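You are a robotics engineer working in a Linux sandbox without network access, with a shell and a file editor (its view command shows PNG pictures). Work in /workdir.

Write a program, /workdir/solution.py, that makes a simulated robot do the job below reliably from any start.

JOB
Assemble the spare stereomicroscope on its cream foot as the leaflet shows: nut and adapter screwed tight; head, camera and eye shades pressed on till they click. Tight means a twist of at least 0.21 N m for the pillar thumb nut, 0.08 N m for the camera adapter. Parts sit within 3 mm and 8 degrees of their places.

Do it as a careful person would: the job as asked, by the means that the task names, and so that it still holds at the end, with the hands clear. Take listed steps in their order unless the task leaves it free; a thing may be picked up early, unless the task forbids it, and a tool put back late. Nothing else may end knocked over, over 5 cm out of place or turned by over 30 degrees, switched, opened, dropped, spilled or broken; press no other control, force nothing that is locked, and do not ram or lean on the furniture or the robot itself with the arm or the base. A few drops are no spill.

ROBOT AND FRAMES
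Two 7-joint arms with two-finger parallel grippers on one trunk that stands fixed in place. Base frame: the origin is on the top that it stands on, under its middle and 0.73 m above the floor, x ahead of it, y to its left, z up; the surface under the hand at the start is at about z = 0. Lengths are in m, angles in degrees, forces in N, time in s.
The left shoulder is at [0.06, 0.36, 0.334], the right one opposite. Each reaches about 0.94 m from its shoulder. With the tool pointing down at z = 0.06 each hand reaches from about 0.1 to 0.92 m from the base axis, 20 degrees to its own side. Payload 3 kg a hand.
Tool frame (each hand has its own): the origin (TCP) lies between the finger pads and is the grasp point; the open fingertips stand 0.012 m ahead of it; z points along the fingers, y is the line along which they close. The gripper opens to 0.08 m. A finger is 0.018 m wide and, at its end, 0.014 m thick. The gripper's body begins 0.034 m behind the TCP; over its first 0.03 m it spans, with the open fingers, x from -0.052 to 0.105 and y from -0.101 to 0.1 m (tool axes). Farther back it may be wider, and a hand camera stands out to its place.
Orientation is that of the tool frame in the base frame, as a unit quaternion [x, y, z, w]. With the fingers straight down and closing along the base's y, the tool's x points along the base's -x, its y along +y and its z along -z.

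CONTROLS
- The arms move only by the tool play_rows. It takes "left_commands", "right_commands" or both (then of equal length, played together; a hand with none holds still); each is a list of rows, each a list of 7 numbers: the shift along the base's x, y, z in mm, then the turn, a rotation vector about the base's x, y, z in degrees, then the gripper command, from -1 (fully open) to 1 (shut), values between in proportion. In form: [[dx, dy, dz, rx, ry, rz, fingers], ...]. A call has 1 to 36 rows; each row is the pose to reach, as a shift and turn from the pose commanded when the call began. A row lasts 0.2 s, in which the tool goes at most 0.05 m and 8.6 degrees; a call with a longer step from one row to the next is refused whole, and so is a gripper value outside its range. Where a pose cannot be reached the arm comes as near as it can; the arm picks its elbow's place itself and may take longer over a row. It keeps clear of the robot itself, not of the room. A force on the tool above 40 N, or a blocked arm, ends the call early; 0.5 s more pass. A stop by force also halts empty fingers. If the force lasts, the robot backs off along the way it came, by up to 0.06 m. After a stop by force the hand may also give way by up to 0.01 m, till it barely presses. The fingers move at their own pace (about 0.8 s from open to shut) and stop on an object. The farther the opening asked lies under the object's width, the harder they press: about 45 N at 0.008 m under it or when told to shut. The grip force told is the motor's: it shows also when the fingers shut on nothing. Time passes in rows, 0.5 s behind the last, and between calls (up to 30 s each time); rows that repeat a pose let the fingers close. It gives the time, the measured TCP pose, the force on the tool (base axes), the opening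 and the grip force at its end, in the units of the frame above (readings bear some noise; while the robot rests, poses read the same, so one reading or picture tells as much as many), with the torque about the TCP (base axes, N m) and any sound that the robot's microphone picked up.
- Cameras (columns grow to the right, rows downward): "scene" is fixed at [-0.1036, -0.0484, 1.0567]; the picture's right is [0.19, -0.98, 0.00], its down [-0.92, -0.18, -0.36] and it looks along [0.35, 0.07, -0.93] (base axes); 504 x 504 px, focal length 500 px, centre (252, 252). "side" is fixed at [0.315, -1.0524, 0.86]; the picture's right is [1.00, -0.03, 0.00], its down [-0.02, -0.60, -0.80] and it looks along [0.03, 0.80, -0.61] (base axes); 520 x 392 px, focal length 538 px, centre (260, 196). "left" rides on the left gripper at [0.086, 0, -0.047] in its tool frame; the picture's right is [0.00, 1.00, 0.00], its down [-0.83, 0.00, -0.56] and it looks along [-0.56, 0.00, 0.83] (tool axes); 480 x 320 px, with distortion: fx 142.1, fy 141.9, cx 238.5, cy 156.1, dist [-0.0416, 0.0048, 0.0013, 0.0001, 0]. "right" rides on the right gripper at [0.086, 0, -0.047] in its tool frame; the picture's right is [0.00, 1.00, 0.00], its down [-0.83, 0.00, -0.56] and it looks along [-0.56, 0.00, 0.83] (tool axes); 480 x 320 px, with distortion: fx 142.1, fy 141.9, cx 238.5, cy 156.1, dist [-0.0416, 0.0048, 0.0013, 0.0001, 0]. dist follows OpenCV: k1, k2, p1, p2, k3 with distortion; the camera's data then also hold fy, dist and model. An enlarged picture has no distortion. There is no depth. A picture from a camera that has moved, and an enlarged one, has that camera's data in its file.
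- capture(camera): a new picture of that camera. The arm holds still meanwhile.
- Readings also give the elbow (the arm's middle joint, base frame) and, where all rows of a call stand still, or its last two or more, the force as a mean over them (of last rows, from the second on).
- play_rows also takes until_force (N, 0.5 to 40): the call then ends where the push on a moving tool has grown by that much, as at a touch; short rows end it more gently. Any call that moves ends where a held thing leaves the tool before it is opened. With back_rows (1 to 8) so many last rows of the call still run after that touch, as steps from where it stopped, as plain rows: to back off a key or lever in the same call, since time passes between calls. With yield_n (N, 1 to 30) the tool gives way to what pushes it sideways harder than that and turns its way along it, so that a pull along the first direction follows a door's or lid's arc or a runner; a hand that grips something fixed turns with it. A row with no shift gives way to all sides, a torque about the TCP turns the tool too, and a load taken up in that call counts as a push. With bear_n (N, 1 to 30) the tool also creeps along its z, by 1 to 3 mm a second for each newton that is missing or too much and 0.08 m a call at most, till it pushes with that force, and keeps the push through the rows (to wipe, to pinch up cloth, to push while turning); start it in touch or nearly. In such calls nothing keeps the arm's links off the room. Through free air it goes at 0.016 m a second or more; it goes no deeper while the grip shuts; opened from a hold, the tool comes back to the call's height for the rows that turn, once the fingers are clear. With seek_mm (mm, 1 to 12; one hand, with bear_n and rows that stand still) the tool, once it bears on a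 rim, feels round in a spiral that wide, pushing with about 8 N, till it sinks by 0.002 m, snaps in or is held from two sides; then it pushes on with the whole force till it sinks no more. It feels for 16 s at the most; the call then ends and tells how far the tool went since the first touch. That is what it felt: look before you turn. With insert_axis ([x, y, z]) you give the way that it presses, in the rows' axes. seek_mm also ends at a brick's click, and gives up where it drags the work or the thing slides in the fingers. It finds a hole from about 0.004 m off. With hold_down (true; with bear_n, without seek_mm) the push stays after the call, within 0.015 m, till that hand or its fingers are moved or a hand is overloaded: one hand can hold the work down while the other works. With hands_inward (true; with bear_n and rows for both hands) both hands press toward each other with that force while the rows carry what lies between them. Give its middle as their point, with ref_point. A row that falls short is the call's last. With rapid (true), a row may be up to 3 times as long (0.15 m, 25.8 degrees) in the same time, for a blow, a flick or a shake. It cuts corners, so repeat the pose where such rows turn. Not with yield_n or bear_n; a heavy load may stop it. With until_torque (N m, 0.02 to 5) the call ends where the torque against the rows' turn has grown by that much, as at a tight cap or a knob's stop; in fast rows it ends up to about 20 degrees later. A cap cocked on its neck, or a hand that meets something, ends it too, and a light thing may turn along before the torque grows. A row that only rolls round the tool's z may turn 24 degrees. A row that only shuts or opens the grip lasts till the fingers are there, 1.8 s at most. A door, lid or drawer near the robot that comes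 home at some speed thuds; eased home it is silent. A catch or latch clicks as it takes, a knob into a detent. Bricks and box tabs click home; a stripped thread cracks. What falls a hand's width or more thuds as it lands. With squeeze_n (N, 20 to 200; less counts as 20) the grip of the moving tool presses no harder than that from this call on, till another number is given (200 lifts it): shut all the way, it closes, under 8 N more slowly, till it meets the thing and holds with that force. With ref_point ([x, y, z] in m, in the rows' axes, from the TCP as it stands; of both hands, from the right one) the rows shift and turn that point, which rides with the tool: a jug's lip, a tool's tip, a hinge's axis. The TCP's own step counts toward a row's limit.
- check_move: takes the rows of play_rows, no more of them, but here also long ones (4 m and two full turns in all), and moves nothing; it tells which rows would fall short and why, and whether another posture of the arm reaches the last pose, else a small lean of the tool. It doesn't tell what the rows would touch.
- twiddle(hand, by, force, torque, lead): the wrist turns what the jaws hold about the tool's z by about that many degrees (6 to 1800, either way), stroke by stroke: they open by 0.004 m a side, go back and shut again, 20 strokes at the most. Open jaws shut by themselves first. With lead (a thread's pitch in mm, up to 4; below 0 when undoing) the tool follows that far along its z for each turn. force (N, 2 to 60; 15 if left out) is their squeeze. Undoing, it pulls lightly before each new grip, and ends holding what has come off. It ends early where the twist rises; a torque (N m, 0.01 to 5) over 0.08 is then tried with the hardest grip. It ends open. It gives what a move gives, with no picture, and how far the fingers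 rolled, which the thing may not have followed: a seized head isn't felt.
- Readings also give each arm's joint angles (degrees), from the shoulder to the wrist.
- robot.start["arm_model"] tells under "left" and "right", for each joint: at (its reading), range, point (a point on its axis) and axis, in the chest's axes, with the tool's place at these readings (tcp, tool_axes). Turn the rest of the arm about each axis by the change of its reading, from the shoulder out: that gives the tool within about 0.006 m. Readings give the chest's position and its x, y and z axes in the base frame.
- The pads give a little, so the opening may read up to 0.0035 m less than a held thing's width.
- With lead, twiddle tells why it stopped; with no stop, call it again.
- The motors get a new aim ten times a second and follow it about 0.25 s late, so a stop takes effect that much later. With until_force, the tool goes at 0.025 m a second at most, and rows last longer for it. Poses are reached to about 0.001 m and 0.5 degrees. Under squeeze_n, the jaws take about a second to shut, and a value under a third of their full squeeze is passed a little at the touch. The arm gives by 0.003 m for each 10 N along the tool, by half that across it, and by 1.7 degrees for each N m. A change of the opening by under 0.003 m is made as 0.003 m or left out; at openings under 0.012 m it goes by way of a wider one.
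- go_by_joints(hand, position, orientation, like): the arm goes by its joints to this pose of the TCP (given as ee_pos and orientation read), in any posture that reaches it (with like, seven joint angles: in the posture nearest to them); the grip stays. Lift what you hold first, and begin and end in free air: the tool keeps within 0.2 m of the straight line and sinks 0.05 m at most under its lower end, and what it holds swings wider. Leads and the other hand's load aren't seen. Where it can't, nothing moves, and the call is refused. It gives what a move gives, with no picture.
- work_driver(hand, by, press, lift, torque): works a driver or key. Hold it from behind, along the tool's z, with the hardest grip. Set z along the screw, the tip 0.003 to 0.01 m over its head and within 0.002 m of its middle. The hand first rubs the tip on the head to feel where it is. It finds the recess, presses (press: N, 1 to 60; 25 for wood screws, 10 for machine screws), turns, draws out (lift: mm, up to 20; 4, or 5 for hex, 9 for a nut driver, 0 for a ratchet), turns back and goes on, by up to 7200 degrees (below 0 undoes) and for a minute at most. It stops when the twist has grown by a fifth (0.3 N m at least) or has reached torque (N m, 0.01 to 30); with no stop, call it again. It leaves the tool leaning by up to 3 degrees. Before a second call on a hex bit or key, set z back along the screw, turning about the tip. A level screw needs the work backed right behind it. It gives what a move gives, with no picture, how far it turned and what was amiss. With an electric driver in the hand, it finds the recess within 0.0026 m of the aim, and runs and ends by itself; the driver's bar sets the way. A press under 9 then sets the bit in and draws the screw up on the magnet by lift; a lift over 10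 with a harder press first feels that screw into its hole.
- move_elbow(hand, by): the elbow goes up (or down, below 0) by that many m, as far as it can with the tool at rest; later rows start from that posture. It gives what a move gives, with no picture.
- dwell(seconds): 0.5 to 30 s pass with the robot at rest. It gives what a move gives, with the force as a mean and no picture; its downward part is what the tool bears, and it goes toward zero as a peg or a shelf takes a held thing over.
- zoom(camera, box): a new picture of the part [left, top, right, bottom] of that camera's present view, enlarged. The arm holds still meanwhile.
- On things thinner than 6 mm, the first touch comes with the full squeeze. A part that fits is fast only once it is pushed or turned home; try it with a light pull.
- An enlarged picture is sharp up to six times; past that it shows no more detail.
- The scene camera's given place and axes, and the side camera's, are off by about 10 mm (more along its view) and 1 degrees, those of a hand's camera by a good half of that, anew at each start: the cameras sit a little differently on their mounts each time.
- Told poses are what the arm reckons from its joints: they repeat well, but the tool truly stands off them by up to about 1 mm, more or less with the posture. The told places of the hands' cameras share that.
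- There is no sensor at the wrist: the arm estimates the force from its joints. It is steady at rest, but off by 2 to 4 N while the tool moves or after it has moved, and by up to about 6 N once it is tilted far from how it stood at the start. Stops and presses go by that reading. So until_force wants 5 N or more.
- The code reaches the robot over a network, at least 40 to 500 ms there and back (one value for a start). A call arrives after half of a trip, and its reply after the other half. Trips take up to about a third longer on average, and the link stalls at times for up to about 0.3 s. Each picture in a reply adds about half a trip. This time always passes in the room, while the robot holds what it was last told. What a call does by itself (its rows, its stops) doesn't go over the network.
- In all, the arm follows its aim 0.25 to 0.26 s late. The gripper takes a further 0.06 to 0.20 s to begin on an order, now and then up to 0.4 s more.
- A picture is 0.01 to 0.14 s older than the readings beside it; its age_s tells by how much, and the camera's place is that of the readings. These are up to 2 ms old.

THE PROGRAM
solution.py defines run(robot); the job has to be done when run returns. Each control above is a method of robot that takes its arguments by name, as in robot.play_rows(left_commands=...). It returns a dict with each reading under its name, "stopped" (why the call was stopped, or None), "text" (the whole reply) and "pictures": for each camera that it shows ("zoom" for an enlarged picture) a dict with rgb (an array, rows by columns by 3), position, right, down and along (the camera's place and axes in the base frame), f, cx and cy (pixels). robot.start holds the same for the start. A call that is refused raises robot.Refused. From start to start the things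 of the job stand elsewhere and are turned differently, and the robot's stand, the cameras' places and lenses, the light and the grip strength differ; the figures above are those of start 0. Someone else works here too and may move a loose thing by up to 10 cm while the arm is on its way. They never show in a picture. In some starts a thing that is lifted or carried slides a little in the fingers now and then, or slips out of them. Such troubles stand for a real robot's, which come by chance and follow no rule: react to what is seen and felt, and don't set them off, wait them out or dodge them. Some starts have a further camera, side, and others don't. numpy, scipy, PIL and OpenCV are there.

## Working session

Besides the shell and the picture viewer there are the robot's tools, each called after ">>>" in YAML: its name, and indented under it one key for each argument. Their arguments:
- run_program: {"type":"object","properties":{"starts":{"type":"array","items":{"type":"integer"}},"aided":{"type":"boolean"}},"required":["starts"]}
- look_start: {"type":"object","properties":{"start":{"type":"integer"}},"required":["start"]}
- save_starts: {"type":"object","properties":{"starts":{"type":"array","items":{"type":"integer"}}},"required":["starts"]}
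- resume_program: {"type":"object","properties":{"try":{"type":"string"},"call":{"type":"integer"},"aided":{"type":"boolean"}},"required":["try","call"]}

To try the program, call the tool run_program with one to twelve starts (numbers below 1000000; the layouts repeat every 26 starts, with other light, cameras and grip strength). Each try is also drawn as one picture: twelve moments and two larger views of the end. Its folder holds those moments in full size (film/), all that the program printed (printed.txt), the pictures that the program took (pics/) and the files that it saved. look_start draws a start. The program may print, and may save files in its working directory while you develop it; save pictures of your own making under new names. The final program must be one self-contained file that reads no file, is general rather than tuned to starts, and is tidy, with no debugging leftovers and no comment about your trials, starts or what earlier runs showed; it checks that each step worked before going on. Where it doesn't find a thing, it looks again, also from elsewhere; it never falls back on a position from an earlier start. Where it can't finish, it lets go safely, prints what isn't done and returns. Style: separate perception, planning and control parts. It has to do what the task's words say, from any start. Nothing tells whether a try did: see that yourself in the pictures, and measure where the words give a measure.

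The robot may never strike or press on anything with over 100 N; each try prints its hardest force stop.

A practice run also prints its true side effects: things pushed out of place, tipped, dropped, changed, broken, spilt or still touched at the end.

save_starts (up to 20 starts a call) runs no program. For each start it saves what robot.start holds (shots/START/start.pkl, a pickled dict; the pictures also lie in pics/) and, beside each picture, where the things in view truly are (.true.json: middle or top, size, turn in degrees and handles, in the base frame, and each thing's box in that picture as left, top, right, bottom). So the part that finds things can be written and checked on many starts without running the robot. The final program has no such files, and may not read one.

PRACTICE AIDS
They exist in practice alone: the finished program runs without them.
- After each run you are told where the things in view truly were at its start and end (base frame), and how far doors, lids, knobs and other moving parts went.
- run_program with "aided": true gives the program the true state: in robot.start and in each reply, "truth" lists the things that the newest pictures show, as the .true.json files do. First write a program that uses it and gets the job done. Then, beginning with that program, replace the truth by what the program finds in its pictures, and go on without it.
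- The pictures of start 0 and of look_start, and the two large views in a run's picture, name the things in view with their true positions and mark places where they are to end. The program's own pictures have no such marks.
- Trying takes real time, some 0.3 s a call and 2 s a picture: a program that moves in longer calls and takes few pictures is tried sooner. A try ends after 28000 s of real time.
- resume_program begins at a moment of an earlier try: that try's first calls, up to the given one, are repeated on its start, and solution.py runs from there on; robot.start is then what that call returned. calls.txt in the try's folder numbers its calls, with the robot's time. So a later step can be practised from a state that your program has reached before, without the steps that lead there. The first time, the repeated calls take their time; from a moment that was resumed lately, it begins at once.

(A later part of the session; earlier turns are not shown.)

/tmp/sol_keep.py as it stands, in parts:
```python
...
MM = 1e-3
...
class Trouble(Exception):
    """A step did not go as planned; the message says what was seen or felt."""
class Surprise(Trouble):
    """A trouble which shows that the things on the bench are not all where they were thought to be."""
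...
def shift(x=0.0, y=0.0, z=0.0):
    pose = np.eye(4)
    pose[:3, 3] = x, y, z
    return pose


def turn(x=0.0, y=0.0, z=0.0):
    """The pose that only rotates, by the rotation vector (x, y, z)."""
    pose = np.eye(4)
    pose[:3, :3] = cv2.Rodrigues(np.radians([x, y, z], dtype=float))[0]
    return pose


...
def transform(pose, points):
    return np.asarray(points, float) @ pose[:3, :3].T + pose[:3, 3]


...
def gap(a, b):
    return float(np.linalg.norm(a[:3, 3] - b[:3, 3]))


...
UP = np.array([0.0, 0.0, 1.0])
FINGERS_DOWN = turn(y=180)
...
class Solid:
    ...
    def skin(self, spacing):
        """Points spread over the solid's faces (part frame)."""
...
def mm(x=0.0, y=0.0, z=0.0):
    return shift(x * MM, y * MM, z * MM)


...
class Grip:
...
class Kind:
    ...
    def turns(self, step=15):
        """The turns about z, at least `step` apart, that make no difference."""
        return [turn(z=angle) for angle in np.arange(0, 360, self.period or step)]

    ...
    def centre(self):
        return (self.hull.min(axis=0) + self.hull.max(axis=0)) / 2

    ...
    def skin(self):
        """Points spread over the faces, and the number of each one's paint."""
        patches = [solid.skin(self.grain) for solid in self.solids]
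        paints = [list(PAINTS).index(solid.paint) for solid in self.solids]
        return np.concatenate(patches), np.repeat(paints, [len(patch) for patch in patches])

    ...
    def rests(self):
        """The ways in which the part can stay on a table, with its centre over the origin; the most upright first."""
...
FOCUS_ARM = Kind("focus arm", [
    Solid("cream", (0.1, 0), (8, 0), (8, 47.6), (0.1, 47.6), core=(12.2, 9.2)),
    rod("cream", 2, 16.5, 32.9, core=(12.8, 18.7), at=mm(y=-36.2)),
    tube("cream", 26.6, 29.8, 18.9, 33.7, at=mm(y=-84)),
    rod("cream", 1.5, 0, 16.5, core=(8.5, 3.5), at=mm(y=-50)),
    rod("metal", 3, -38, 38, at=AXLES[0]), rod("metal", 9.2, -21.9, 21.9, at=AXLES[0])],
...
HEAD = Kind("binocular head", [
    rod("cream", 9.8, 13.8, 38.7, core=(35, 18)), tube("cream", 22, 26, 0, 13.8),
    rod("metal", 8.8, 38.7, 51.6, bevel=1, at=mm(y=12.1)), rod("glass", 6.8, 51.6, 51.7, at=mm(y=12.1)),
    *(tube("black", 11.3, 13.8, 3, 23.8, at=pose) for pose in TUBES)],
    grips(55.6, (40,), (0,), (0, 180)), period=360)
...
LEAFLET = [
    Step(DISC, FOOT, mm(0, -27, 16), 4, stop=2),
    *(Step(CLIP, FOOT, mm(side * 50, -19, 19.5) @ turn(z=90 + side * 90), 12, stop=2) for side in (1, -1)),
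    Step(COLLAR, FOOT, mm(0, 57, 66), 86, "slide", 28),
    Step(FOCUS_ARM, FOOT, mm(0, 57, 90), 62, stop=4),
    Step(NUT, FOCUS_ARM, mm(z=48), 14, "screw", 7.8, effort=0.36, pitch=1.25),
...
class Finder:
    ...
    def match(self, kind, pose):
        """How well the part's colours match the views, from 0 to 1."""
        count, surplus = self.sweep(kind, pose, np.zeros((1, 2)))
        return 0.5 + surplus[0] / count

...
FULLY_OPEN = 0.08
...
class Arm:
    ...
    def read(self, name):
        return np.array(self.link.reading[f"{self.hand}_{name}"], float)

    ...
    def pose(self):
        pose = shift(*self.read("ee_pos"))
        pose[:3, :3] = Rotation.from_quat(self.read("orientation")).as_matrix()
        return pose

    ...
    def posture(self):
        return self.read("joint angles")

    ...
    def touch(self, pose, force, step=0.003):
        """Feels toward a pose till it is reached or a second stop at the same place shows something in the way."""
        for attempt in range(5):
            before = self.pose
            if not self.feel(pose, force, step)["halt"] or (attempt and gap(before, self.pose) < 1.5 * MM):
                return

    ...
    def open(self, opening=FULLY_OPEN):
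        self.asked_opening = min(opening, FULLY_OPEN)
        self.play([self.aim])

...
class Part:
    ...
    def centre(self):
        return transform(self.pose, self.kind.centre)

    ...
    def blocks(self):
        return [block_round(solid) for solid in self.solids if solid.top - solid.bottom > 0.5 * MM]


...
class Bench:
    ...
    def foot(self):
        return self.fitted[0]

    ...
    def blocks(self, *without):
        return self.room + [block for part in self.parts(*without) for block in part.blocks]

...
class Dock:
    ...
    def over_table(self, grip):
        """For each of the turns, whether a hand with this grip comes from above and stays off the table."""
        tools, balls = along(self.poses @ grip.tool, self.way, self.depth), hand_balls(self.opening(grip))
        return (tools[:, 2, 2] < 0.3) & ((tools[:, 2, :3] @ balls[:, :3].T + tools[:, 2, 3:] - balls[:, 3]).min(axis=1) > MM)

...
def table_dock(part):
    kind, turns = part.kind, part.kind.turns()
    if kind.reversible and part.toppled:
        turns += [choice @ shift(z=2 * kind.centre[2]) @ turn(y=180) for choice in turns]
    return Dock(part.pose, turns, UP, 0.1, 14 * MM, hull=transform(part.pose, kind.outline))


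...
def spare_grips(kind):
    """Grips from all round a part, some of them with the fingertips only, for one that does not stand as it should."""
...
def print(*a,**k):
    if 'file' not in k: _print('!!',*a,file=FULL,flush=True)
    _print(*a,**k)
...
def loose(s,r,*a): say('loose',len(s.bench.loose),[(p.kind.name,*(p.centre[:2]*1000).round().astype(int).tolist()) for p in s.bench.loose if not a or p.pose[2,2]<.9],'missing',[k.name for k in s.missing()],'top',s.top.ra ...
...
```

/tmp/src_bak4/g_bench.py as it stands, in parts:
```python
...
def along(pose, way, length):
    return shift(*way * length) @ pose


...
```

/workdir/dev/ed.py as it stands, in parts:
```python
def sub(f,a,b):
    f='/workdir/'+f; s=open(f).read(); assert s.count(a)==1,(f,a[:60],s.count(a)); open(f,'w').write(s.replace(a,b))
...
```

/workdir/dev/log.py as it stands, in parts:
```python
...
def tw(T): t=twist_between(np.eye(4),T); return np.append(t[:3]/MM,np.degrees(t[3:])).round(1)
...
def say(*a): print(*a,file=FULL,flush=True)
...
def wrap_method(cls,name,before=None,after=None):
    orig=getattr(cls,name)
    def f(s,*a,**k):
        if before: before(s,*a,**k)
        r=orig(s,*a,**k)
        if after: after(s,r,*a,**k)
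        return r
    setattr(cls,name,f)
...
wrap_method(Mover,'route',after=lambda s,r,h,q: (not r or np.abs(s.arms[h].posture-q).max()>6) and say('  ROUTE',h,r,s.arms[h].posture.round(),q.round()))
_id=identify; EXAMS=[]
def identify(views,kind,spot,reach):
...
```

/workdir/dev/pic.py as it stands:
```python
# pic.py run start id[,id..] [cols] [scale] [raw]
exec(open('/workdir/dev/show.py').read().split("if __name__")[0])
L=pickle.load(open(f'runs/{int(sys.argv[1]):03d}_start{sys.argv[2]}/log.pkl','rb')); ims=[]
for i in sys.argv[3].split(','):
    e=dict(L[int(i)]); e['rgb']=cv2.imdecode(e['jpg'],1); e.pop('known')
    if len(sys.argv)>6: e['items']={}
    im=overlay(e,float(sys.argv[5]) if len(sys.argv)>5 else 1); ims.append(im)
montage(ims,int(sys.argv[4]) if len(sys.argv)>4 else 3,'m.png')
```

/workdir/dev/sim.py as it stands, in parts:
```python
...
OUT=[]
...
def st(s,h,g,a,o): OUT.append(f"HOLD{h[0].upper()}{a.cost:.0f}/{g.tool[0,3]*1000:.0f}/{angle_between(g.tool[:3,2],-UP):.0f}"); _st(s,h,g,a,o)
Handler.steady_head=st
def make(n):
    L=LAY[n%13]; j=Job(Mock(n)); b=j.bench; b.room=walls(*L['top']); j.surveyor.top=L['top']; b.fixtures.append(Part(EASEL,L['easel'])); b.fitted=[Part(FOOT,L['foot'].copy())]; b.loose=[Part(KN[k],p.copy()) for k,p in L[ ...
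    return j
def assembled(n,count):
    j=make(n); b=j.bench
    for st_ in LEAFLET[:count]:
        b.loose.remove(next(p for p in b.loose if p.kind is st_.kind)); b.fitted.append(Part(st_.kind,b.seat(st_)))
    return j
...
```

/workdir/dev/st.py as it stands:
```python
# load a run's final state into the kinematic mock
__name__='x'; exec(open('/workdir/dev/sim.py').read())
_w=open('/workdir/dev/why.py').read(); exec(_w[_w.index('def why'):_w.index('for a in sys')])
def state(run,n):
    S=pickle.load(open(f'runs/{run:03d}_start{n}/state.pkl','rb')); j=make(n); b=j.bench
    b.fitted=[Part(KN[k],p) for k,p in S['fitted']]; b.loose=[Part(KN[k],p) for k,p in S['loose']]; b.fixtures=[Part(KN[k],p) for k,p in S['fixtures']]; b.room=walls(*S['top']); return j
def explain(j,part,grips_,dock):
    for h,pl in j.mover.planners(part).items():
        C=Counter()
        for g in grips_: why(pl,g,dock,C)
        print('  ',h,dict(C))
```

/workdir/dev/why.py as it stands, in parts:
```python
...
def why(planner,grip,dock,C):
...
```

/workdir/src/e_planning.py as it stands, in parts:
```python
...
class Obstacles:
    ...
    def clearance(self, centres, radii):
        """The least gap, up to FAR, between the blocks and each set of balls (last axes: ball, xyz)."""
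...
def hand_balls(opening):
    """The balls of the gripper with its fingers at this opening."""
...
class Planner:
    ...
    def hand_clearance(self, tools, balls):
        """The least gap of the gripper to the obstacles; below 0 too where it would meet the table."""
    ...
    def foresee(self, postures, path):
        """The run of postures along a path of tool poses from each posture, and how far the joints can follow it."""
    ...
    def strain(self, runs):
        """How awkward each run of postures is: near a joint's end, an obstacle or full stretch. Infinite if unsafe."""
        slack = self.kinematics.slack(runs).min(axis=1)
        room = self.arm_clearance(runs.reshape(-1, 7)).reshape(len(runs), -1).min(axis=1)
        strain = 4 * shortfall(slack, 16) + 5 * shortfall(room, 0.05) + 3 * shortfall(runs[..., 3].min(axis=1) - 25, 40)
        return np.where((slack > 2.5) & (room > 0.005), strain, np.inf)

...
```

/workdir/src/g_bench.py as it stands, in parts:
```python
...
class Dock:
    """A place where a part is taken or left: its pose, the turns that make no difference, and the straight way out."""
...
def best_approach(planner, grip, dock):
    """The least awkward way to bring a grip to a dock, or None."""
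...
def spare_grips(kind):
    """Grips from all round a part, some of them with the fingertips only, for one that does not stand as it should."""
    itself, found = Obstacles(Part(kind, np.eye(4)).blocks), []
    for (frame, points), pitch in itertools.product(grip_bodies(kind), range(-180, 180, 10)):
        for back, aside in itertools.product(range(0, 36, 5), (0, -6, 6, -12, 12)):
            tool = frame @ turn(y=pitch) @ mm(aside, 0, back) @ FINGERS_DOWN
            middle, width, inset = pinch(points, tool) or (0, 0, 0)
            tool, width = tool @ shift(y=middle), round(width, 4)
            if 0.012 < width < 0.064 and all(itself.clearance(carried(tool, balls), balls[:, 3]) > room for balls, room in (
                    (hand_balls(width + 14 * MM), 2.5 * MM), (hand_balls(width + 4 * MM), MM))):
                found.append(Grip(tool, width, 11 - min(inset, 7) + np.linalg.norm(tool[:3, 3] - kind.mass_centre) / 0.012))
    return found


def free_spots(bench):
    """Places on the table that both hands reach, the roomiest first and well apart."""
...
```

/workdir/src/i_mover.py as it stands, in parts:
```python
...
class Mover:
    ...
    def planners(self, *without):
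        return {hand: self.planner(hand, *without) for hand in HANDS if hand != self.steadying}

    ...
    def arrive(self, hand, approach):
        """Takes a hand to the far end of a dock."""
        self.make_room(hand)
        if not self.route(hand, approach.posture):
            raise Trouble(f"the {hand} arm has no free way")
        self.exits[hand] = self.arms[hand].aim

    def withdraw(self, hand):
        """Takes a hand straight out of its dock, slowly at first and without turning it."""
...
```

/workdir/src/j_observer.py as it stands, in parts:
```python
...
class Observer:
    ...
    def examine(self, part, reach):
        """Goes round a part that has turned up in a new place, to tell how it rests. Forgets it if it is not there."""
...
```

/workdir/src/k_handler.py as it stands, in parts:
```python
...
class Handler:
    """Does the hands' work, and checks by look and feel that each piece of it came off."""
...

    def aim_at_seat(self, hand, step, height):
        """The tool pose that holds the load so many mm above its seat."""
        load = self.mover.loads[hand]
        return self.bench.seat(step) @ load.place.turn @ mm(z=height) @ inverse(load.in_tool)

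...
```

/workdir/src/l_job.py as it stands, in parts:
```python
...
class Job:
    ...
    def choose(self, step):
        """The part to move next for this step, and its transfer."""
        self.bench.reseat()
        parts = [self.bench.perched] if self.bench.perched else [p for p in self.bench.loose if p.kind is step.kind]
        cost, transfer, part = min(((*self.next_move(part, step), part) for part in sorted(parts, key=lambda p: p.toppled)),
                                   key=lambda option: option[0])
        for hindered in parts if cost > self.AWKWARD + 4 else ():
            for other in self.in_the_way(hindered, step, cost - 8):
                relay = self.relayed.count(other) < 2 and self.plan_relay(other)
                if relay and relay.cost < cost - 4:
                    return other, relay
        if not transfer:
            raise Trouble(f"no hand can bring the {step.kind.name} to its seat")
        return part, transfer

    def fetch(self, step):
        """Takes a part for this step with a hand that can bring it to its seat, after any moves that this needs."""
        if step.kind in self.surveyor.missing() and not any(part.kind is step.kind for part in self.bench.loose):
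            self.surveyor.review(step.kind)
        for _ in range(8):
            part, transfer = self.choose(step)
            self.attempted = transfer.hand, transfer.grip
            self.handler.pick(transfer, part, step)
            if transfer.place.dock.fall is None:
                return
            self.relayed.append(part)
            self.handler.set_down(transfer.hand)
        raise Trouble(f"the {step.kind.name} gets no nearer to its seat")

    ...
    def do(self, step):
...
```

```bash
cd /workdir; export OMP_NUM_THREADS=1 OPENBLAS_NUM_THREADS=1; cat dev/why.py | head -40; cat src/b_xkit.py | sed -n 1,205p
```

```text
__name__='x'; exec(open('/workdir/dev/sim.py').read())
def why(planner,grip,dock,C):
    balls=hand_balls(min(grip.width+dock.gape,FULLY_OPEN)); body,fingers=balls[:len(HAND_BALLS)],balls[len(HAND_BALLS):]
    for choice in dock.turns:
        tool=dock.pose@choice@grip.tool
        if tool[2,2]>.3: continue
        for c,way in dock.ways(tool,planner.obstacles):
            path=[along(tool,way,l) for l in np.linspace(dock.length,dock.depth,7)]
            if planner.hand_clearance(path[-1],fingers)<.0002 or planner.hand_clearance(path[:-1]+[along(path[-1],way,.005)],fingers).min()<.0015: C['finger']+=1; continue
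            if planner.hand_clearance(path,body).min()<.003: C['body']+=1; continue
            Q=planner.kinematics.postures(path[0])
            if not len(Q): C['noIK']+=1; continue
            cost,run=planner.best_run(path)
            if cost<np.inf: C['OK']+=1; continue
            runs,counts=planner.foresee(Q,path); ok=counts==7
            C['follow' if not ok.any() else 'odd' if np.isfinite(planner.strain(runs[ok])).any() else 'slack' if planner.kinematics.slack(runs[ok]).min(1).max()<2.5 else 'arm']+=1
for a in sys.argv[1:]:
    n,i=map(int,a.split(':')); step=LEAFLET[i]; j=make(n); b=j.bench
    for st_ in LEAFLET[:i]:
        if st_.kind is not step.kind: b.loose.remove(next(p for p in b.loose if p.kind is st_.kind))
        b.fitted.append(Part(st_.kind,b.seat(st_)))
    for part in [p for p in b.loose if p.kind is step.kind]:
        r=[]
        for h,pl in j.mover.planners(part).items():
            C=Counter()
            for g in step.kind.grips: why(pl,g,table_dock(part),C)
            r.append((h[0],dict(C)))
        if not any('OK' in c for _,c in r):
            near=sorted((round(np.linalg.norm((p.centre-part.centre)[:2])*1000),p.kind.name) for p in b.parts(part) if p.kind is not STAND)[:3]
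            print(n,step.kind.name,(part.centre[:2]*1000).round(),round(heading(part.pose)),r,near)
        else: print(n,step.kind.name,(part.centre[:2]*1000).round(),'pickable',[h for h,c in r if 'OK' in c])


# Each paint against the bench's wood, in logarithms: red to green, blue to green, how far these may stray,
# and the least and the greatest brightness.
PAINTS = dict(cream=(-0.21, 0.23, 0.15, -0.3, 3), black=(-0.2, 0.25, 0.32, -3, 0.05),
              metal=(-0.23, 0.29, 0.25, -3, 3), glass=(-0.38, 0.43, 0.3, -3, 3), blue=(-0.55, 0.8, 0.3, -3, 3),
              green=(-0.88, 0, 0.4, -3, 3), red=(0.6, 0.22, 0.45, -3, 3), yellow=(-0.05, -0.2, 0.45, -3, 3))
GROUNDS = dict(wood=(0, 0, 0.1, -0.8, 3), mat=(-0.68, 0.54, 0.1, -0.9, 3), line=(-0.52, 0.46, 0.1, -0.45, 3))


@dataclass(eq=False)
class Grip:
    tool: np.ndarray        # the tool's pose in the part's frame
    width: float
    cost: float


def grips(width, heights, pitches=(0,), yaws=(0,), at=(0, 0), back=0.0, cost=0.0):
    """Grips across a part. A pitch above 0 leans the hand away from its camera; `back` draws it out a little."""
    return [Grip(mm(*at, height) @ turn(z=yaw) @ turn(y=pitch) @ mm(z=back) @ FINGERS_DOWN, width * MM,
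                 cost + abs(pitch) / 20 + 0.3 * rank)
            for rank, height in enumerate(heights) for pitch in pitches for yaw in yaws]


@dataclass(eq=False)
class Kind:
    """A sort of part. Its frame stands under the hole or shank by which it is fitted, with z as in the assembly."""
    name: str
    solids: list
    grips: list = field(default_factory=list)
    period: float = 0.0     # the least turn about z that makes no difference; 0 for a round part
    lies: bool = False      # whether it is laid out on its side
    reversible: bool = False

    def turns(self, step=15):
        """The turns about z, at least `step` apart, that make no difference."""
        return [turn(z=angle) for angle in np.arange(0, 360, self.period or step)]

    @cached_property
    def hull(self):
        return np.concatenate([solid.corners() for solid in self.solids])

    @cached_property
    def outline(self):
        """A few of the hull's points, spread over it."""
        corners = self.hull[ConvexHull(self.hull).vertices]
        return corners[::len(corners) // 40 + 1]

    @cached_property
    def centre(self):
        return (self.hull.min(axis=0) + self.hull.max(axis=0)) / 2

    @cached_property
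    def radius(self):
        return np.linalg.norm(self.hull - self.centre, axis=1).max()

    @cached_property
    def grain(self):
        return np.clip(self.radius / 18, 1.6 * MM, 5 * MM)

    @cached_property
    def skin(self):
        """Points spread over the faces, and the number of each one's paint."""
        patches = [solid.skin(self.grain) for solid in self.solids]
        paints = [list(PAINTS).index(solid.paint) for solid in self.solids]
        return np.concatenate(patches), np.repeat(paints, [len(patch) for patch in patches])

    @cached_property
    def mass_centre(self):
        return np.average([solid.skin(self.grain).mean(axis=0) for solid in self.solids], axis=0,
                          weights=[solid.volume for solid in self.solids])

    @cached_property
    def rests(self):
        """The ways in which the part can stay on a table, with its centre over the origin; the most upright first."""
        faces = ConvexHull(self.hull - self.mass_centre).equations
        footings = -faces[:, None, :3] * faces[:, None, 3:]
        if self.period:
            leans = np.cross(faces[:, None, :3], np.vstack([np.eye(3), -np.eye(3)]))
            footings = footings + 0.04 * faces[:, None, 3:] * leans
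        stable = (footings @ faces[:, :3].T + faces[:, 3]).max(axis=(1, 2)) < 0.02 * MM
        downs = [-UP]
        for down in faces[stable][np.argsort(-faces[stable, 3]), :3]:
            down = down if self.period else np.array([-np.hypot(*down[:2]), 0, down[2]])
            twins = [down * (side, side, end) for side in ((1, -1) if self.period == 180 else (1,))
                     for end in ((1, -1) if self.reversible else (1,))]
            if all(angle_between(twin, other) > 20 for other in downs for twin in twins):
                downs.append(down)
        tilts = [turn(*unit(np.cross(down, -UP) + (0, 1e-9, 0)) * angle_between(down, -UP))
                 for down in sorted(downs, key=lambda down: down[2])]
        return [shift(*-transform(t, self.centre)[:2], -transform(t, self.hull)[:, 2].min()) @ t for t in tilts]

    @property
    def usual_rest(self):
        return self.rests[1 if self.lies else 0]

    def leanings(self, rest):
        """A rest, and the poses tilted over each side of it from which the part surely falls back to it."""
        poses, hull = [rest], transform(rest, self.hull)
        for axis in np.vstack([np.eye(3)[:2], -np.eye(3)[:2]]):
            tilts = [turn(*axis * angle) for angle in range(0, 56, 2)]
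            heights = [transform(t @ rest, self.mass_centre)[2] - transform(t, hull)[:, 2].min() for t in tilts]
            safe = int(0.6 * np.append(np.diff(heights) > 0, False).argmin())
            pivot = hull[transform(tilts[safe], hull)[:, 2].argmin()]
            poses += [shift(*pivot[:2]) @ tilts[safe] @ shift(*-pivot) @ rest] if safe > 3 else []
        return poses


LEANS = (0, 15, -15, 30, -25, 42, 51)
TUBES = [mm(side * 30, -19.4, 42) @ turn(x=30) for side in (1, -1)]
AXLES = [mm(z=26) @ turn(y=side * 90) for side in (1, -1)]

ARM_BASES = [solid.moved(mm(60, side * 360)) for side in (1, -1) for solid in (
    rod("cream", 10, 0, 20, core=(74, 85), at=mm(-70)), rod("cream", 72, 0, 60, core=(40, 0), at=mm(-40)),
    rod("cream", 64, 60, 140, core=(20, 0), at=mm(-20)), rod("cream", 57, 140, 330))]
STAND = Kind("robot's stand", [rod("black", 49, 0, 88), rod("black", 1, 87, 110, core=(96, 27), at=mm(-22)),
                               rod("black", 26, 0, 900, at=mm(-14, 0, 108) @ turn(y=-9)), *ARM_BASES])
EASEL = Kind("leaflet", [
    rod("cream", 1, -4, 0, core=(149, 210), at=mm(z=4) @ turn(y=-61) @ mm(150)),
    rod("metal", 1, 0, 3, core=(94, 210), at=mm(95))], period=360)
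FOOT = Kind("microscope foot", [
    rod("cream", 15.5, 0, 15.6, bevel=1, core=(56.8, 71.8)),
    rod("cream", 8, 15.6, 18.5, core=(57.6, 45.7), at=mm(y=-26.8)),
    tube("cream", 28.8, 28.9, 18.4, 18.5, at=mm(y=-27)),
    rod("cream", 4, 15.6, 65, core=(14.9, 11.9), at=mm(y=57)),
    rod("metal", 1, 65, 136.4, core=(10.8, 7.8), at=mm(y=57)),
    rod("metal", 4.7, 136.4, 150.5, at=mm(y=57)),
    *(rod("metal", 2.1, 18.5, 30.2, at=mm(side * 50, -19)) for side in (1, -1))], period=360)
DISC = Kind("stage disc", [rod("cream", 28, 0, 8.8)], grips(55.5, (17.2, 18.5), LEANS), reversible=True)
CLIP = Kind("stage clip", [rod("metal", 8.5, 0, 17.7, bevel=0.8, hole=3.9),
                           rod("metal", 0.1, 6.1, 7.1, core=(13.9, 3.4), at=mm(22))],
            grips(17, (16.5, 18), LEANS, (0, 180)) + grips(17, (21,), LEANS[:3], range(15, 360, 30), cost=1), period=360)
COLLAR = Kind("stop collar", [Solid("black", (1.2, 0), (5.5, 0), (5.5, 23.8), (1.2, 23.8), core=(12.8, 9.8))],
              grips(30.6, (26,), LEANS) + grips(36.6, (26,), LEANS, (90,)), period=180, reversible=True)
FOCUS_ARM = Kind("focus arm", [
    Solid("cream", (0.1, 0), (8, 0), (8, 47.6), (0.1, 47.6), core=(12.2, 9.2)),
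    rod("cream", 2, 16.5, 32.9, core=(12.8, 18.7), at=mm(y=-36.2)),
    tube("cream", 26.6, 29.8, 18.9, 33.7, at=mm(y=-84)),
    rod("cream", 1.5, 0, 16.5, core=(8.5, 3.5), at=mm(y=-50)),
    rod("metal", 3, -38, 38, at=AXLES[0]), rod("metal", 9.2, -21.9, 21.9, at=AXLES[0])],
    grips(29.6, (33,), LEANS, (90, -90), at=(0, -36)) + grips(34.4, (48,), LEANS, (0, 180), cost=1)
    + grips(59.6, (31,), LEANS, (90, -90), at=(0, -84), cost=3), period=360)
NUT = Kind("pillar thumb nut", [rod("black", 15.1, 0, 19, bevel=1.5, hole=6.3)], grips(31, (16.5,), LEANS))
WHEEL = Kind("focus wheel", [
    Solid("blue", (0, 4.2), (4.2, 0), (17.9, 0), (18.7, 0.8), (18.7, 18.5), (17.2, 20), (0, 20)), rod("metal", 9, 20, 20.2)],
    grips(37, (18,), (45, 30, 15, 0, -15)))
LIGHT = Kind("light ring", [
    Solid("black", (19.3, 0), (23.5, 0), (25.5, 2), (25.5, 21.5), (29.3, 21.5), (29.3, 35), (20.7, 35), (19.3, 33.4)),
    tube("cream", 25, 25.6, 2.8, 6.6), tube("yellow", 28.8, 29.4, 24.9, 31.2)], grips(58.5, (37,), LEANS))
OBJECTIVE = Kind("zoom objective", [
    rod("black", 18.7, 0, 43), tube("red", 18.2, 18.8, 3.4, 7.4), rod("cream", 26, 43, 52.7),
    rod("metal", 21.3, 52.7, 87, bevel=1.5), rod("glass", 14.9, 87, 87.1)], grips(43, (77,), LEANS))
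ZOOM_RING = Kind("zoom ring", [tube("black", 22.7, 27.8, 0, 19.8)], grips(55.5, (18,), LEANS), reversible=True)
HEAD = Kind("binocular head", [
    rod("cream", 9.8, 13.8, 38.7, core=(35, 18)), tube("cream", 22, 26, 0, 13.8),
    rod("metal", 8.8, 38.7, 51.6, bevel=1, at=mm(y=12.1)), rod("glass", 6.8, 51.6, 51.7, at=mm(y=12.1)),
    *(tube("black", 11.3, 13.8, 3, 23.8, at=pose) for pose in TUBES)],
    grips(55.6, (40,), (0,), (0, 180)), period=360)
ADAPTER = Kind("camera adapter", [rod("metal", 14.2, 0, 31.7), rod("black", 10.8, 31.7, 41, bevel=1)],
               grips(28.5, (21,), (-45, -60, -75, -90, 75, 90), back=4), lies=True)
CAMERA = Kind("camera", [
    tube("black", 12.8, 19.9, 0, 9.5), rod("red", 21.9, 9.5, 33.7, bevel=2), rod("glass", 13, 33.7, 33.9)],
    grips(43.8, (26,), LEANS))
EYEPIECE = Kind("eyepiece", [
    rod("metal", 10, 0, 19.3), rod("black", 14.3, 19.3, 41.2), tube("cream", 13.8, 14.4, 20.7, 22.8),
    rod("black", 12, 41.2, 49, bevel=1.2), rod("glass", 9, 49, 49.1)], grips(28, (37,), LEANS))
SHADE = Kind("eye shade", [Solid("green", (12.3, 0), (15.6, 0), (15.6, 8.2), (18, 17.2), (15.4, 17.2), (12.3, 8.2))],
             grips(36, (16,), LEANS))


@dataclass(eq=False)
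class Step:
    """How one part is fitted. Heights are in mm above its seat."""
    kind: Kind
    parent: Kind            # the part that takes it
    seat: np.ndarray        # its pose in the parent's frame
    entry: float            # the height at which it first meets its parent
    action: str = "set"     # set, slide, press or screw
    stop: float = 0.0       # the height down to which a light push has to bring it
    effort: float = 0.0     # the hardest push in N, or the twist in N m
    pitch: float = 0.0      # of a thread, in mm
    which: int = 0          # of two parents of one kind


LEAFLET = [
    Step(DISC, FOOT, mm(0, -27, 16), 4, stop=2),
    *(Step(CLIP, FOOT, mm(side * 50, -19, 19.5) @ turn(z=90 + side * 90), 12, stop=2) for side in (1, -1)),
    Step(COLLAR, FOOT, mm(0, 57, 66), 86, "slide", 28),
    Step(FOCUS_ARM, FOOT, mm(0, 57, 90), 62, stop=4),
    Step(NUT, FOCUS_ARM, mm(z=48), 14, "screw", 7.8, effort=0.36, pitch=1.25),
    *(Step(WHEEL, FOCUS_ARM, axle @ mm(z=23), 15) for axle in AXLES),
    Step(LIGHT, FOCUS_ARM, mm(0, -84, 12.3), 22, stop=4),
    Step(OBJECTIVE, LIGHT, mm(z=-8), 43, stop=4),
    Step(ZOOM_RING, OBJECTIVE, mm(z=54), 34, stop=4),
    Step(HEAD, OBJECTIVE, mm(z=74), 14, "press", 5, effort=32),
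    Step(ADAPTER, HEAD, mm(0, 12.1, 40.3), 11.4, "screw", 2.7, effort=0.22, pitch=1.0),
    Step(CAMERA, ADAPTER, mm(z=31.7), 10, "press", 6.5, effort=30),
    *(Step(EYEPIECE, HEAD, pose @ mm(z=4.5), 20, stop=1) for pose in TUBES),
    *(Step(SHADE, EYEPIECE, mm(z=41.2), 8, "press", 2, effort=22, which=which) for which in (0, 1))]

HEAD_STEP = next(step for step in LEAFLET if step.kind is HEAD)

SCREWING_GRIPS = {NUT: grips(31, (16.5,))[0], ADAPTER: grips(28.5, (27,))[0]}
STEADYING_GRIPS = [grip for side in (1, -1) for pitch in (-90, -80, -70, -60)
                   for grip in grips(58, (25,), (pitch,), (90 + side * 90,), (side * 38, 0), cost=pitch / 10 + 4.5)]
```

```bash
cd /workdir; export OMP_NUM_THREADS=1 OPENBLAS_NUM_THREADS=1; python3 dev/pic.py 42 7 99 1 1.6 >/dev/null; cat > dev/t_x.py <<'E'
exec(open('/workdir/dev/st.py').read())
j=state(42,7); p=next(p for p in j.bench.loose if p.kind is HEAD); print(p.pose.round(3))
d=table_dock(p); G=[g for g in HEAD.grips+spare_grips(HEAD) if d.over_table(g).any()]; print(len(G),len(spare_grips(HEAD)))
explain(j,p,G,d)
E
python3 dev/t_x.py
```

```text
[[ 0.57  0.21 -0.79  0.06]
 [-0.82  0.18 -0.55  0.12]
 [ 0.03  0.96  0.28  0.03]
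 [ 0.    0.    0.    1.  ]]
155 3440
   left {'finger': 101, 'body': 54}
   right {'finger': 101, 'body': 54}
```

View /workdir/m.png

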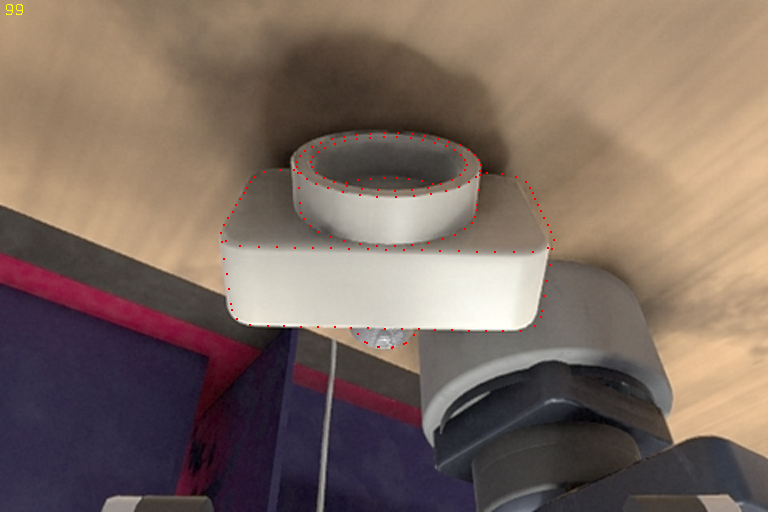

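```bash
cd /workdir; export OMP_NUM_THREADS=1 OPENBLAS_NUM_THREADS=1; cat > dev/mc.py <<'E'
# Monte Carlo: a part lies in a random rest near where it started (or anywhere); can the job go on?
import sys; A=sys.argv[1:]; sys.argv=sys.argv[:1]
exec(open('/workdir/dev/sim.py').read())
def case(seed):
    R=np.random.default_rng(seed); n=R.integers(13); i=R.integers(18); step=LEAFLET[i]; j=assembled(n,i); b=j.bench
    part=next(p for p in b.loose if p.kind is step.kind); home=part.centre[:2]; k=step.kind
    O=Obstacles(b.blocks(part)); far=R.random()<.3; ri=R.integers(len(k.rests))
    while True:
        spot=b.foot.pose[:2,3]+R.normal(0,.16,2) if far else home+R.normal(0,.03,2)
        pose=shift(*spot)@turn(z=R.uniform(0,360))@k.rests[ri]
        if spot[0]>-.03 and O.clearance(transform(pose,np.vstack([k.hull,k.skin[0]])),0.)>.001: break
    part.pose=pose
    for p in b.loose:
        if p is not part and p.kind is k: other=p
    return j,step,part,n,i,ri,far
def _sd(s,hand):
    _setdown(s,hand)
if __name__=='__main__':
  Job.ATTEMPTS=2
  for seed in (range(int(A[0]),int(A[1])) if len(A)==2 else map(int,A[1:])):
    j,step,part,n,i,ri,far=case(seed); OUT.clear(); t=time.time(); c=(part.centre*1000).round()
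    twins=[p for p in j.bench.loose if p.kind is step.kind and p is not part]
    for p in twins: j.bench.loose.remove(p)
    sys.stdout=open('/dev/null','w')
    try: j.do(step); ok='ok'
    except Trouble as e: ok='FAIL'
    sys.stdout=sys.__stdout__
    print(seed,ok,n,step.kind.name,'rest',ri,'far' if far else '',c,' '.join(OUT),round(time.time()-t),'s',flush=True)
E
(timeout 560 python3 dev/mc.py 0 100 > /tmp/a.txt 2>&1 & timeout 560 python3 dev/mc.py 100 200 > /tmp/b.txt 2>&1; wait); cat /tmp/a.txt /tmp/b.txt | wc -l; grep -hv " ok " /tmp/a.txt /tmp/b.txt | cut -c1-150
```

```text
102
3 FAIL 10 stage clip rest 1 far [ -29. -109.    8.] stageL16r stageL21r 35 s
25 FAIL 6 stage clip rest 2 far [496.  15.   8.]  4 s
26 FAIL 11 light ring rest 1 far [466. -50.  28.]  44 s
113 FAIL 3 stage clip rest 8 far [-20. 230.   7.]  1 s
136 FAIL 12 stage clip rest 1 far [164. 392.   8.]  3 s
139 FAIL 5 focus wheel rest 1  [-22. 242.  19.] focusL10 focusL15 27 s
```

```bash
cd /workdir; cat /tmp/a.txt /tmp/b.txt | awk '{t=$(NF-1); if (t>12) print}' | cut -c1-170
```

```text
3 FAIL 10 stage clip rest 1 far [ -29. -109.    8.] stageL16r stageL21r 35 s
6 ok 5 zoom objective rest 2  [179. -34.  44.] zoom L7r zoom R11 17 s
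18 ok 11 focus wheel rest 2  [403. 303.  10.] focusL6r focusR5 25 s
20 ok 11 pillar thumb nut rest 2  [379. 248.  10.] pillaR8r pillaR7 39 s
22 ok 10 focus wheel rest 2 far [195. 160.  10.] focusR7r focusL5 38 s
24 ok 4 pillar thumb nut rest 2  [112.  21.   9.] pillaR10r pillaR6 19 s
26 FAIL 11 light ring rest 1 far [466. -50.  28.]  44 s
28 ok 8 eyepiece rest 2  [424. 174.  25.] eyepiL7r eyepiL8 17 s
31 ok 7 eye shade rest 1 far [228. 280.  17.] eye sR7 22 s
35 ok 1 focus wheel rest 2  [243. 225.  10.] focusR7r focusL4 37 s
42 ok 1 camera rest 1  [ 288. -527.   22.] camerR16 29 s
48 ok 1 focus wheel rest 2  [263. 186.  10.] focusL6r focusR5 33 s
50 ok 10 eyepiece rest 2  [ 281. -314.   25.] eyepiL7r eyepiL9 47 s
103 ok 7 pillar thumb nut rest 2 far [191. 329.  10.] binocR2r pillaR8r pillaL7 74 s
117 ok 1 eyepiece rest 0 far [478.  38.  25.] eyepiR13r eyepiR0 18 s
120 ok 4 eyepiece rest 1 far [156. 258.  14.] eyepiR11 36 s
128 ok 9 binocular head rest 7  [ 342. -227.   27.] binocL9r binocR9r binocR2 33 s
129 ok 7 focus wheel rest 2 far [344. 253.  10.] focusR11r focusL8 117 s
131 ok 6 binocular head rest 5  [319. -41.  32.] binocR11r binocR10r binocL0 29 s
137 ok 6 eyepiece rest 2 far [344. -36.  25.] eyepiL7r eyepiR9 21 s
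139 FAIL 5 focus wheel rest 1  [-22. 242.  19.] focusL10 focusL15 27 s
146 ok 11 eyepiece rest 2  [347. 140.  25.] eyepiR7r eyepiL9 70 s
```

```bash
cd /workdir; python3 - <<'E'
import glob,re
for d in sorted(glob.glob('runs/0*_start*')):
    try: L=open(d+'/detail.txt').read().split('\n'); C={int(l.split()[0]):(float(l.split()[1]),l.split()[3]) for l in open(d+'/calls.txt') if l.split()[0].isdigit()}
    except Exception as e: continue
    last=None; name=''
    for l in L:
        m=re.match(r'\s+closed (\d+)',l)
        if m: last=int(m[1])
        m=re.match(r'== step \d+ (.*) call',l)
        if m: name=m[1]
        m=re.match(r'\s+# (\d+) play_rows stopped in row (\d+).*left the tool',l)
        if m and last and int(m[1]) in C and last in C: print(d[5:],name,'calls after',int(m[1])-last,'row',m[2],'t',round(C[int(m[1])][0]-C[last][0],1))
E
grep -l "left the tool" runs/*/printed.txt | wc -l; ls -d runs/*_start* | wc -l; sed -n 500,514p runs/042_start7/calls.txt
```

```text
036_start1 focus arm calls after 1 row 7 t 2.0
036_start1 focus arm calls after 1 row 4 t 1.4
036_start1 pillar thumb nut calls after 2 row 5 t 4.0
036_start1 pillar thumb nut calls after 1 row 7 t 2.3
036_start3 binocular head calls after 1 row 7 t 2.2
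040_start4 focus arm calls after 8 row 6 t 15.9
040_start4 focus wheel calls after 2 row 3 t 3.9
041_start5 eye shade calls after 2 row 1 t 2.4
042_start7 focus arm calls after 1 row 5 t 1.8
042_start7 binocular head calls after 4 row 3 t 10.3
5
65
500 1062.5 s go_by_joints
501 1062.8 s zoom
502 1064.3 s play_rows
503 1064.6 s zoom
504 1066.0 s play_rows
505 1068.8 s play_rows
506 1070.4 s play_rows
507 1072.6 s play_rows
508 1077.7 s play_rows
509 1079.2 s go_by_joints
510 1080.7 s play_rows
511 1085.9 s play_rows
512 1087.5 s go_by_joints
513 1088.5 s play_rows
514 1090.9 s play_rows
```

```bash
cd /workdir; ls dev; cat dev/drop.py | head -60; cat dev/resume.py 2>/dev/null | head -40
```

```text
ba.pkl
ba.py
base0.py
base1.py
cache.py
cor0.pkl
d.sh
drop.py
ed.py
emb.py
emb_out.py
exam.py
exp.py
exp1.py
exp_collect.py
exp_probe.py
exp_survey.py
exp_under.py
find_all.sh
job1.py
layouts.pkl
lib.py
log.py
mc.py
mock.py
pic.py
probe.py
probe_data.pkl
rect.py
s.sh
shapes.txt
shapes0.py
show.py
sim.py
sim_all.sh
st.py
stand.py
sv.py
t.py
t_dbg.py
t_easel.py
t_exam.py
t_find.py
t_kin.py
t_match.py
t_mount.py
t_null.py
t_probe.py
t_probe2.py
t_probe3.py
t_rests.py
t_room.py
t_route.py
t_spare.py
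t_x.py
vis.py
why.py

# development only: lets go of parts in the air, to practise finding and righting them
RNG=np.random.default_rng(int(time.time())); DROPPED=set(); P_DROP=float(1.0)
_pk=Handler.pick
def pick(s,T,part,step):
    _pk(s,T,part,step); i=LEAFLET.index(step)
    if i in DROPPED or T.place.dock.fall is not None: return
    DROPPED.add(i)
    if RNG.random()>P_DROP: return
    arm=s.mover.arms[T.hand]; pl=s.mover.planner(T.hand); home=arm.aim
    for _ in range(10):
        pose=along(home,UP,-RNG.uniform(0,.05))@turn(y=RNG.uniform(-35,20))@turn(x=RNG.uniform(-8,8))
        if pl.hand_clearance(pose,s.mover.balls(T.hand))>.012 and pl.foresee(arm.posture[None],fine_path([home,pose]))[1][0]==len(fine_path([home,pose])): break
    else: pose=home
    arm.move(pose); arm.open(arm.opening+.012); s.mover.loads[T.hand]=None; arm.move(along(arm.aim,UP,.03)); raise Surprise('DROP')
Handler.pick=pick
```

```bash
cd /workdir; export OMP_NUM_THREADS=1 OPENBLAS_NUM_THREADS=1; cat > /tmp/e1.py <<'E'
exec(open('/workdir/dev/ed.py').read())
f='src/g_bench.py'
sub(f,'''        for back, aside in itertools.product(range(0, 36, 5), (0, -6, 6, -12, 12)):
''','''        for back, aside in itertools.product(range(0, 36, 5), (0, -6, 6, -12, 12, -24, 24, -34, 34)):
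''')
s=open('/workdir/'+f).read()
s+='''

@dataclass
class Shove:
    """How shut fingers push a part over the table."""
    hand: str
    approach: Approach      # down behind the part
    stroke: np.ndarray      # the fingers' way from there
    landing: np.ndarray     # where the part should be then


SHOVE_LENGTH = 0.07
SHOVING_GRIPS = [Grip(mm(z=4 + abs(pitch) / 6) @ turn(y=pitch) @ mm(z=12) @ FINGERS_DOWN, 0.0, 0.0) for pitch in (0, 20, -20, 40)]


def shoving_ways(bench, part):
    """The free directions in which a shove takes a part toward more room, the best first."""
    others, spots = Obstacles(bench.blocks(part)), np.array(free_spots(bench) or [(0.3, 0)])
    hull = transform(part.pose, part.kind.outline)

    def promise(move):
        place = part.centre + move
        return others.clearance((place + 0.05 * UP)[None], 0.1) - np.linalg.norm(spots - place[:2], axis=1).min() / 2

    ways = [way for way in (turn(z=angle)[:3, 0] for angle in range(0, 360, 20))
            if promise(SHOVE_LENGTH * way) > promise(0) + 0.005
            and others.clearance(hull + np.linspace(0.01, SHOVE_LENGTH + 0.01, 8)[:, None, None] * way, 0.0).min() > MM]
    return sorted(ways, key=lambda way: -promise(SHOVE_LENGTH * way))


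def best_shove(planners, planners_without, bench, part):
    """A shove for a part that lies where no hand can take it, or None."""
    middle, hull = transform(part.pose, part.kind.mass_centre) * (1, 1, 0), transform(part.pose, part.kind.hull)
    for way in shoving_ways(bench, part):
        found = []
        for room, grip, hand in itertools.product((0.015, 0.024), SHOVING_GRIPS, planners):
            start = shift(*middle + (((hull - middle) @ way).min() - room) * way)
            approach = best_approach(planners[hand], grip, Dock(start, part.kind.turns(30, 0), UP, 0.1, 0.0))
            if approach:
                planner, tool = planners_without[hand], start @ approach.turn @ grip.tool
                path = [along(tool, way, length) for length in np.linspace(0, SHOVE_LENGTH + room - 0.01, 7)]
                runs, (count,) = planner.foresee(approach.inner[None], path)
                cost = approach.cost + planner.strain(runs)[0]
                if count == len(path) and cost < np.inf and planner.hand_clearance(path, hand_balls(0.0)).min() > 2 * MM:
                    found.append((cost, Shove(hand, approach, path, shift(*SHOVE_LENGTH * way) @ part.pose)))
        if found:
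            return min(found, key=lambda option: option[0])[1]
    return None
'''
s=s.replace('part.kind.turns(30, 0)','[turn(z=angle) for angle in range(0, 360, 30)]').replace('''    stroke: np.ndarray      # the fingers' way from there''','''    path: list              # the tool's poses from there on''')
s=s.replace('''            approach = best_approach(planners[hand], grip, Dock(start, [turn(z=angle) for angle in range(0, 360, 30)], UP, 0.1, 0.0))''','''            approach = best_approach(planners[hand], grip, Dock(start, headings, UP, 0.1, 0.0))''').replace('''    for way in shoving_ways(bench, part):
''','''    headings = [turn(z=angle) for angle in range(0, 360, 30)]
    for way in shoving_ways(bench, part):
''')
open('/workdir/'+f,'w').write(s)
f='src/k_handler.py'
sub(f,'''    def aim_at_seat(''','''    def shove(self, shove, part):
        """Pushes a part over the table with shut fingers, and looks where it has got to."""
        arm = self.mover.arms[shove.hand]
        arm.asked_opening = 0.0
        self.mover.arrive(shove.hand, shove.approach)
        for pose in (shove.path[0], shove.path[-1]):
            arm.touch(pose, 10, 0.005)
            if gap(arm.pose, pose) > 6 * MM:
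                raise Surprise(f"the fingers met something while pushing the {part.kind.name} clear")
        self.mover.exits[shove.hand] = along(shove.path[-2], UP, shove.approach.dock.length)
        self.mover.withdraw(shove.hand)
        arm.asked_opening, part.pose = FULLY_OPEN, shove.landing
        self.observer.examine(part, 0.03)
        if part not in self.bench.loose:
            raise Surprise(f"the {part.kind.name} has rolled away")

    def aim_at_seat(''')
f='src/l_job.py'
sub(f,'''        """The part to move next for this step, and its transfer."""''','''        """The part to move next for this step, and its transfer if it has one."""''')
sub(f,'''        if not transfer:
            raise Trouble(f"no hand can bring the {step.kind.name} to its seat")
        return part, transfer
''','''        return part, transfer

    def push_clear(self, part):
        shove = part in self.bench.loose and best_shove(self.mover.planners(), self.mover.planners(part), self.bench, part)
        if not shove:
            raise Trouble(f"no hand can bring the {part.kind.name} to its seat")
        self.handler.shove(shove, part)
''')
sub(f,'''            part, transfer = self.choose(step)
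''','''            part, transfer = self.choose(step)
            if not transfer:
                self.push_clear(part)
                continue
''')
s=open('/workdir/dev/sim.py').read()
s=s.replace("def make(n):","Observer.examine=lambda *a:None\n_sh=Handler.shove\ndef sh(s,v,part): OUT.append(f'SHOVE{v.hand[0]}{v.approach.cost:.0f}'); _sh(s,v,part)\nHandler.shove=sh\ndef make(n):")
open('/workdir/dev/sim.py','w').write(s)
s=open('/workdir/dev/log.py').read()
s=s.replace("_id=identify;","wrap_method(Handler,'shove',before=lambda s,v,p: say('  SHOVE',p.kind.name,v.hand,round(v.approach.cost,1),tw(v.path[0]@FINGERS_DOWN),(v.path[-1][:3,3]*1000).round(),v.approach.posture.round()))\n_id=identify;")
open('/workdir/dev/log.py','w').write(s)
E
python3 /tmp/e1.py; ./mk.sh; cat dev/s.sh; cat > dev/t_x.py <<'E'
exec(open('/workdir/dev/st.py').read())
j=state(42,7); t=time.time(); print(len(spare_grips(HEAD)),len(spare_grips(FOCUS_ARM)),time.time()-t); j.do(LEAFLET[11]); print(OUT,time.time()-t)
E
(python3 dev/t_x.py & python3 dev/mc.py x 3 25 26 113 136 139; wait)
```

```text
#!/bin/bash
# s.sh run : short digest of a run's log
for f in /workdir/runs/$(printf %03d $1)_start*/detail.txt; do echo $f; awk '/^== step/{s=$3} {print s":"$0}' $f | grep -a ":!!\|^:cal.*False\|follow True\|HEAD OFF\|set down\|seek\|EXAM\|FORCE\|ROUTE.*False\|would meet" | grep -av "calls \|# .*play_rows *{'the" | sed -E 's/ +/ /g; s/the commanded pose is now the measured one//; s/was held up: stopped in row . \((left|right) hand\)//' | cut -c1-${W:-110}; 
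awk '/^== step/{s=$3} /bears_out/{n=NF; if($(n-2)<0.35||$n<0.3) printf "[%s %s %s %s] ",s,$1,$(n-2),$n} END{print ""}' $f; done
3 FAIL 10 stage clip rest 1 far [ -29. -109.    8.] stageL16r stageL21r 31 s
25 FAIL 6 stage clip rest 2 far [496.  15.   8.]  4 s
3938 6996 12.71190881729126
['binocL14r', 'binocL8r', 'binocR1'] 58.38351488113403
26 FAIL 11 light ring rest 1 far [466. -50.  28.]  49 s
113 FAIL 3 stage clip rest 8 far [-20. 230.   7.]  2 s
136 FAIL 12 stage clip rest 1 far [164. 392.   8.]  4 s
139 FAIL 5 focus wheel rest 1  [-22. 242.  19.] focusL10 focusL15 39 s
```

```bash
cd /workdir; export OMP_NUM_THREADS=1 OPENBLAS_NUM_THREADS=1; cat > dev/t_x.py <<'E'
import sys; sys.argv=sys.argv[:1]; __name__='x'
exec(open('/workdir/dev/mc.py').read())
_w=open('/workdir/dev/why.py').read(); exec(_w[_w.index('def why'):_w.index('for a in sys')])
for seed in (25,26,113,136):
    j,step,part,n,i,ri,far=case(seed); W=shoving_ways(j.bench,part); print(seed,part.kind.name,part.centre,j.bench.foot.pose[:2,3],[round(np.degrees(np.arctan2(w[1],w[0]))) for w in W])
    middle, hull = transform(part.pose, part.kind.mass_centre) * (1, 1, 0), transform(part.pose, part.kind.hull)
    for h,pl in j.mover.planners().items():
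        C=Counter()
        for way in W:
            for room in (.015,.024):
                start = shift(*middle + (((hull - middle) @ way).min() - room) * way)
                for g in SHOVING_GRIPS: why(pl,g,Dock(start,[turn(z=a) for a in range(0,360,30)],UP,.1,0.),C)
        print('  ',h,dict(C))
for seed in (3,139):
    j,step,part,n,i,ri,far=case(seed); Job.ATTEMPTS=2
    for p in [p for p in j.bench.loose if p.kind is step.kind and p is not part]: j.bench.loose.remove(p)
    try: j.do(step)
    except Trouble as e: print(e)
E
python3 dev/t_x.py
```

```text
25 stage clip [0.5  0.01 0.01] [0.34 0.06] [-120, -100, -140, 100, 120]
   left {'finger': 317, 'body': 161, 'OK': 2}
   right {'finger': 317, 'body': 161, 'OK': 2}
26 light ring [ 0.47 -0.05  0.03] [ 0.33 -0.06] [100]
   left {'finger': 41, 'body': 55}
   right {'finger': 41, 'body': 55}
113 stage clip [-0.02  0.23  0.01] [0.34 0.07] [-60, -40, -80, -20, -100, 0, -120, -140]
   left {'body': 235, 'finger': 514, 'OK': 10, 'arm': 4, 'noIK': 4, 'follow': 1}
   right {'body': 235, 'finger': 514, 'arm': 18, 'odd': 1}
136 stage clip [0.16 0.39 0.01] [0.37 0.13] [-40, -20, -60, 0, 20, 40, 60, -80, 80]
   left {'finger': 694, 'body': 170}
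   right {'finger': 694, 'body': 170}
stage clip: the left arm has no free way
stage clip: the left arm has no free way
the stage clip could not be fitted
focus wheel: the left arm has no free way
focus wheel: the left arm has no free way
the focus wheel could not be fitted
```

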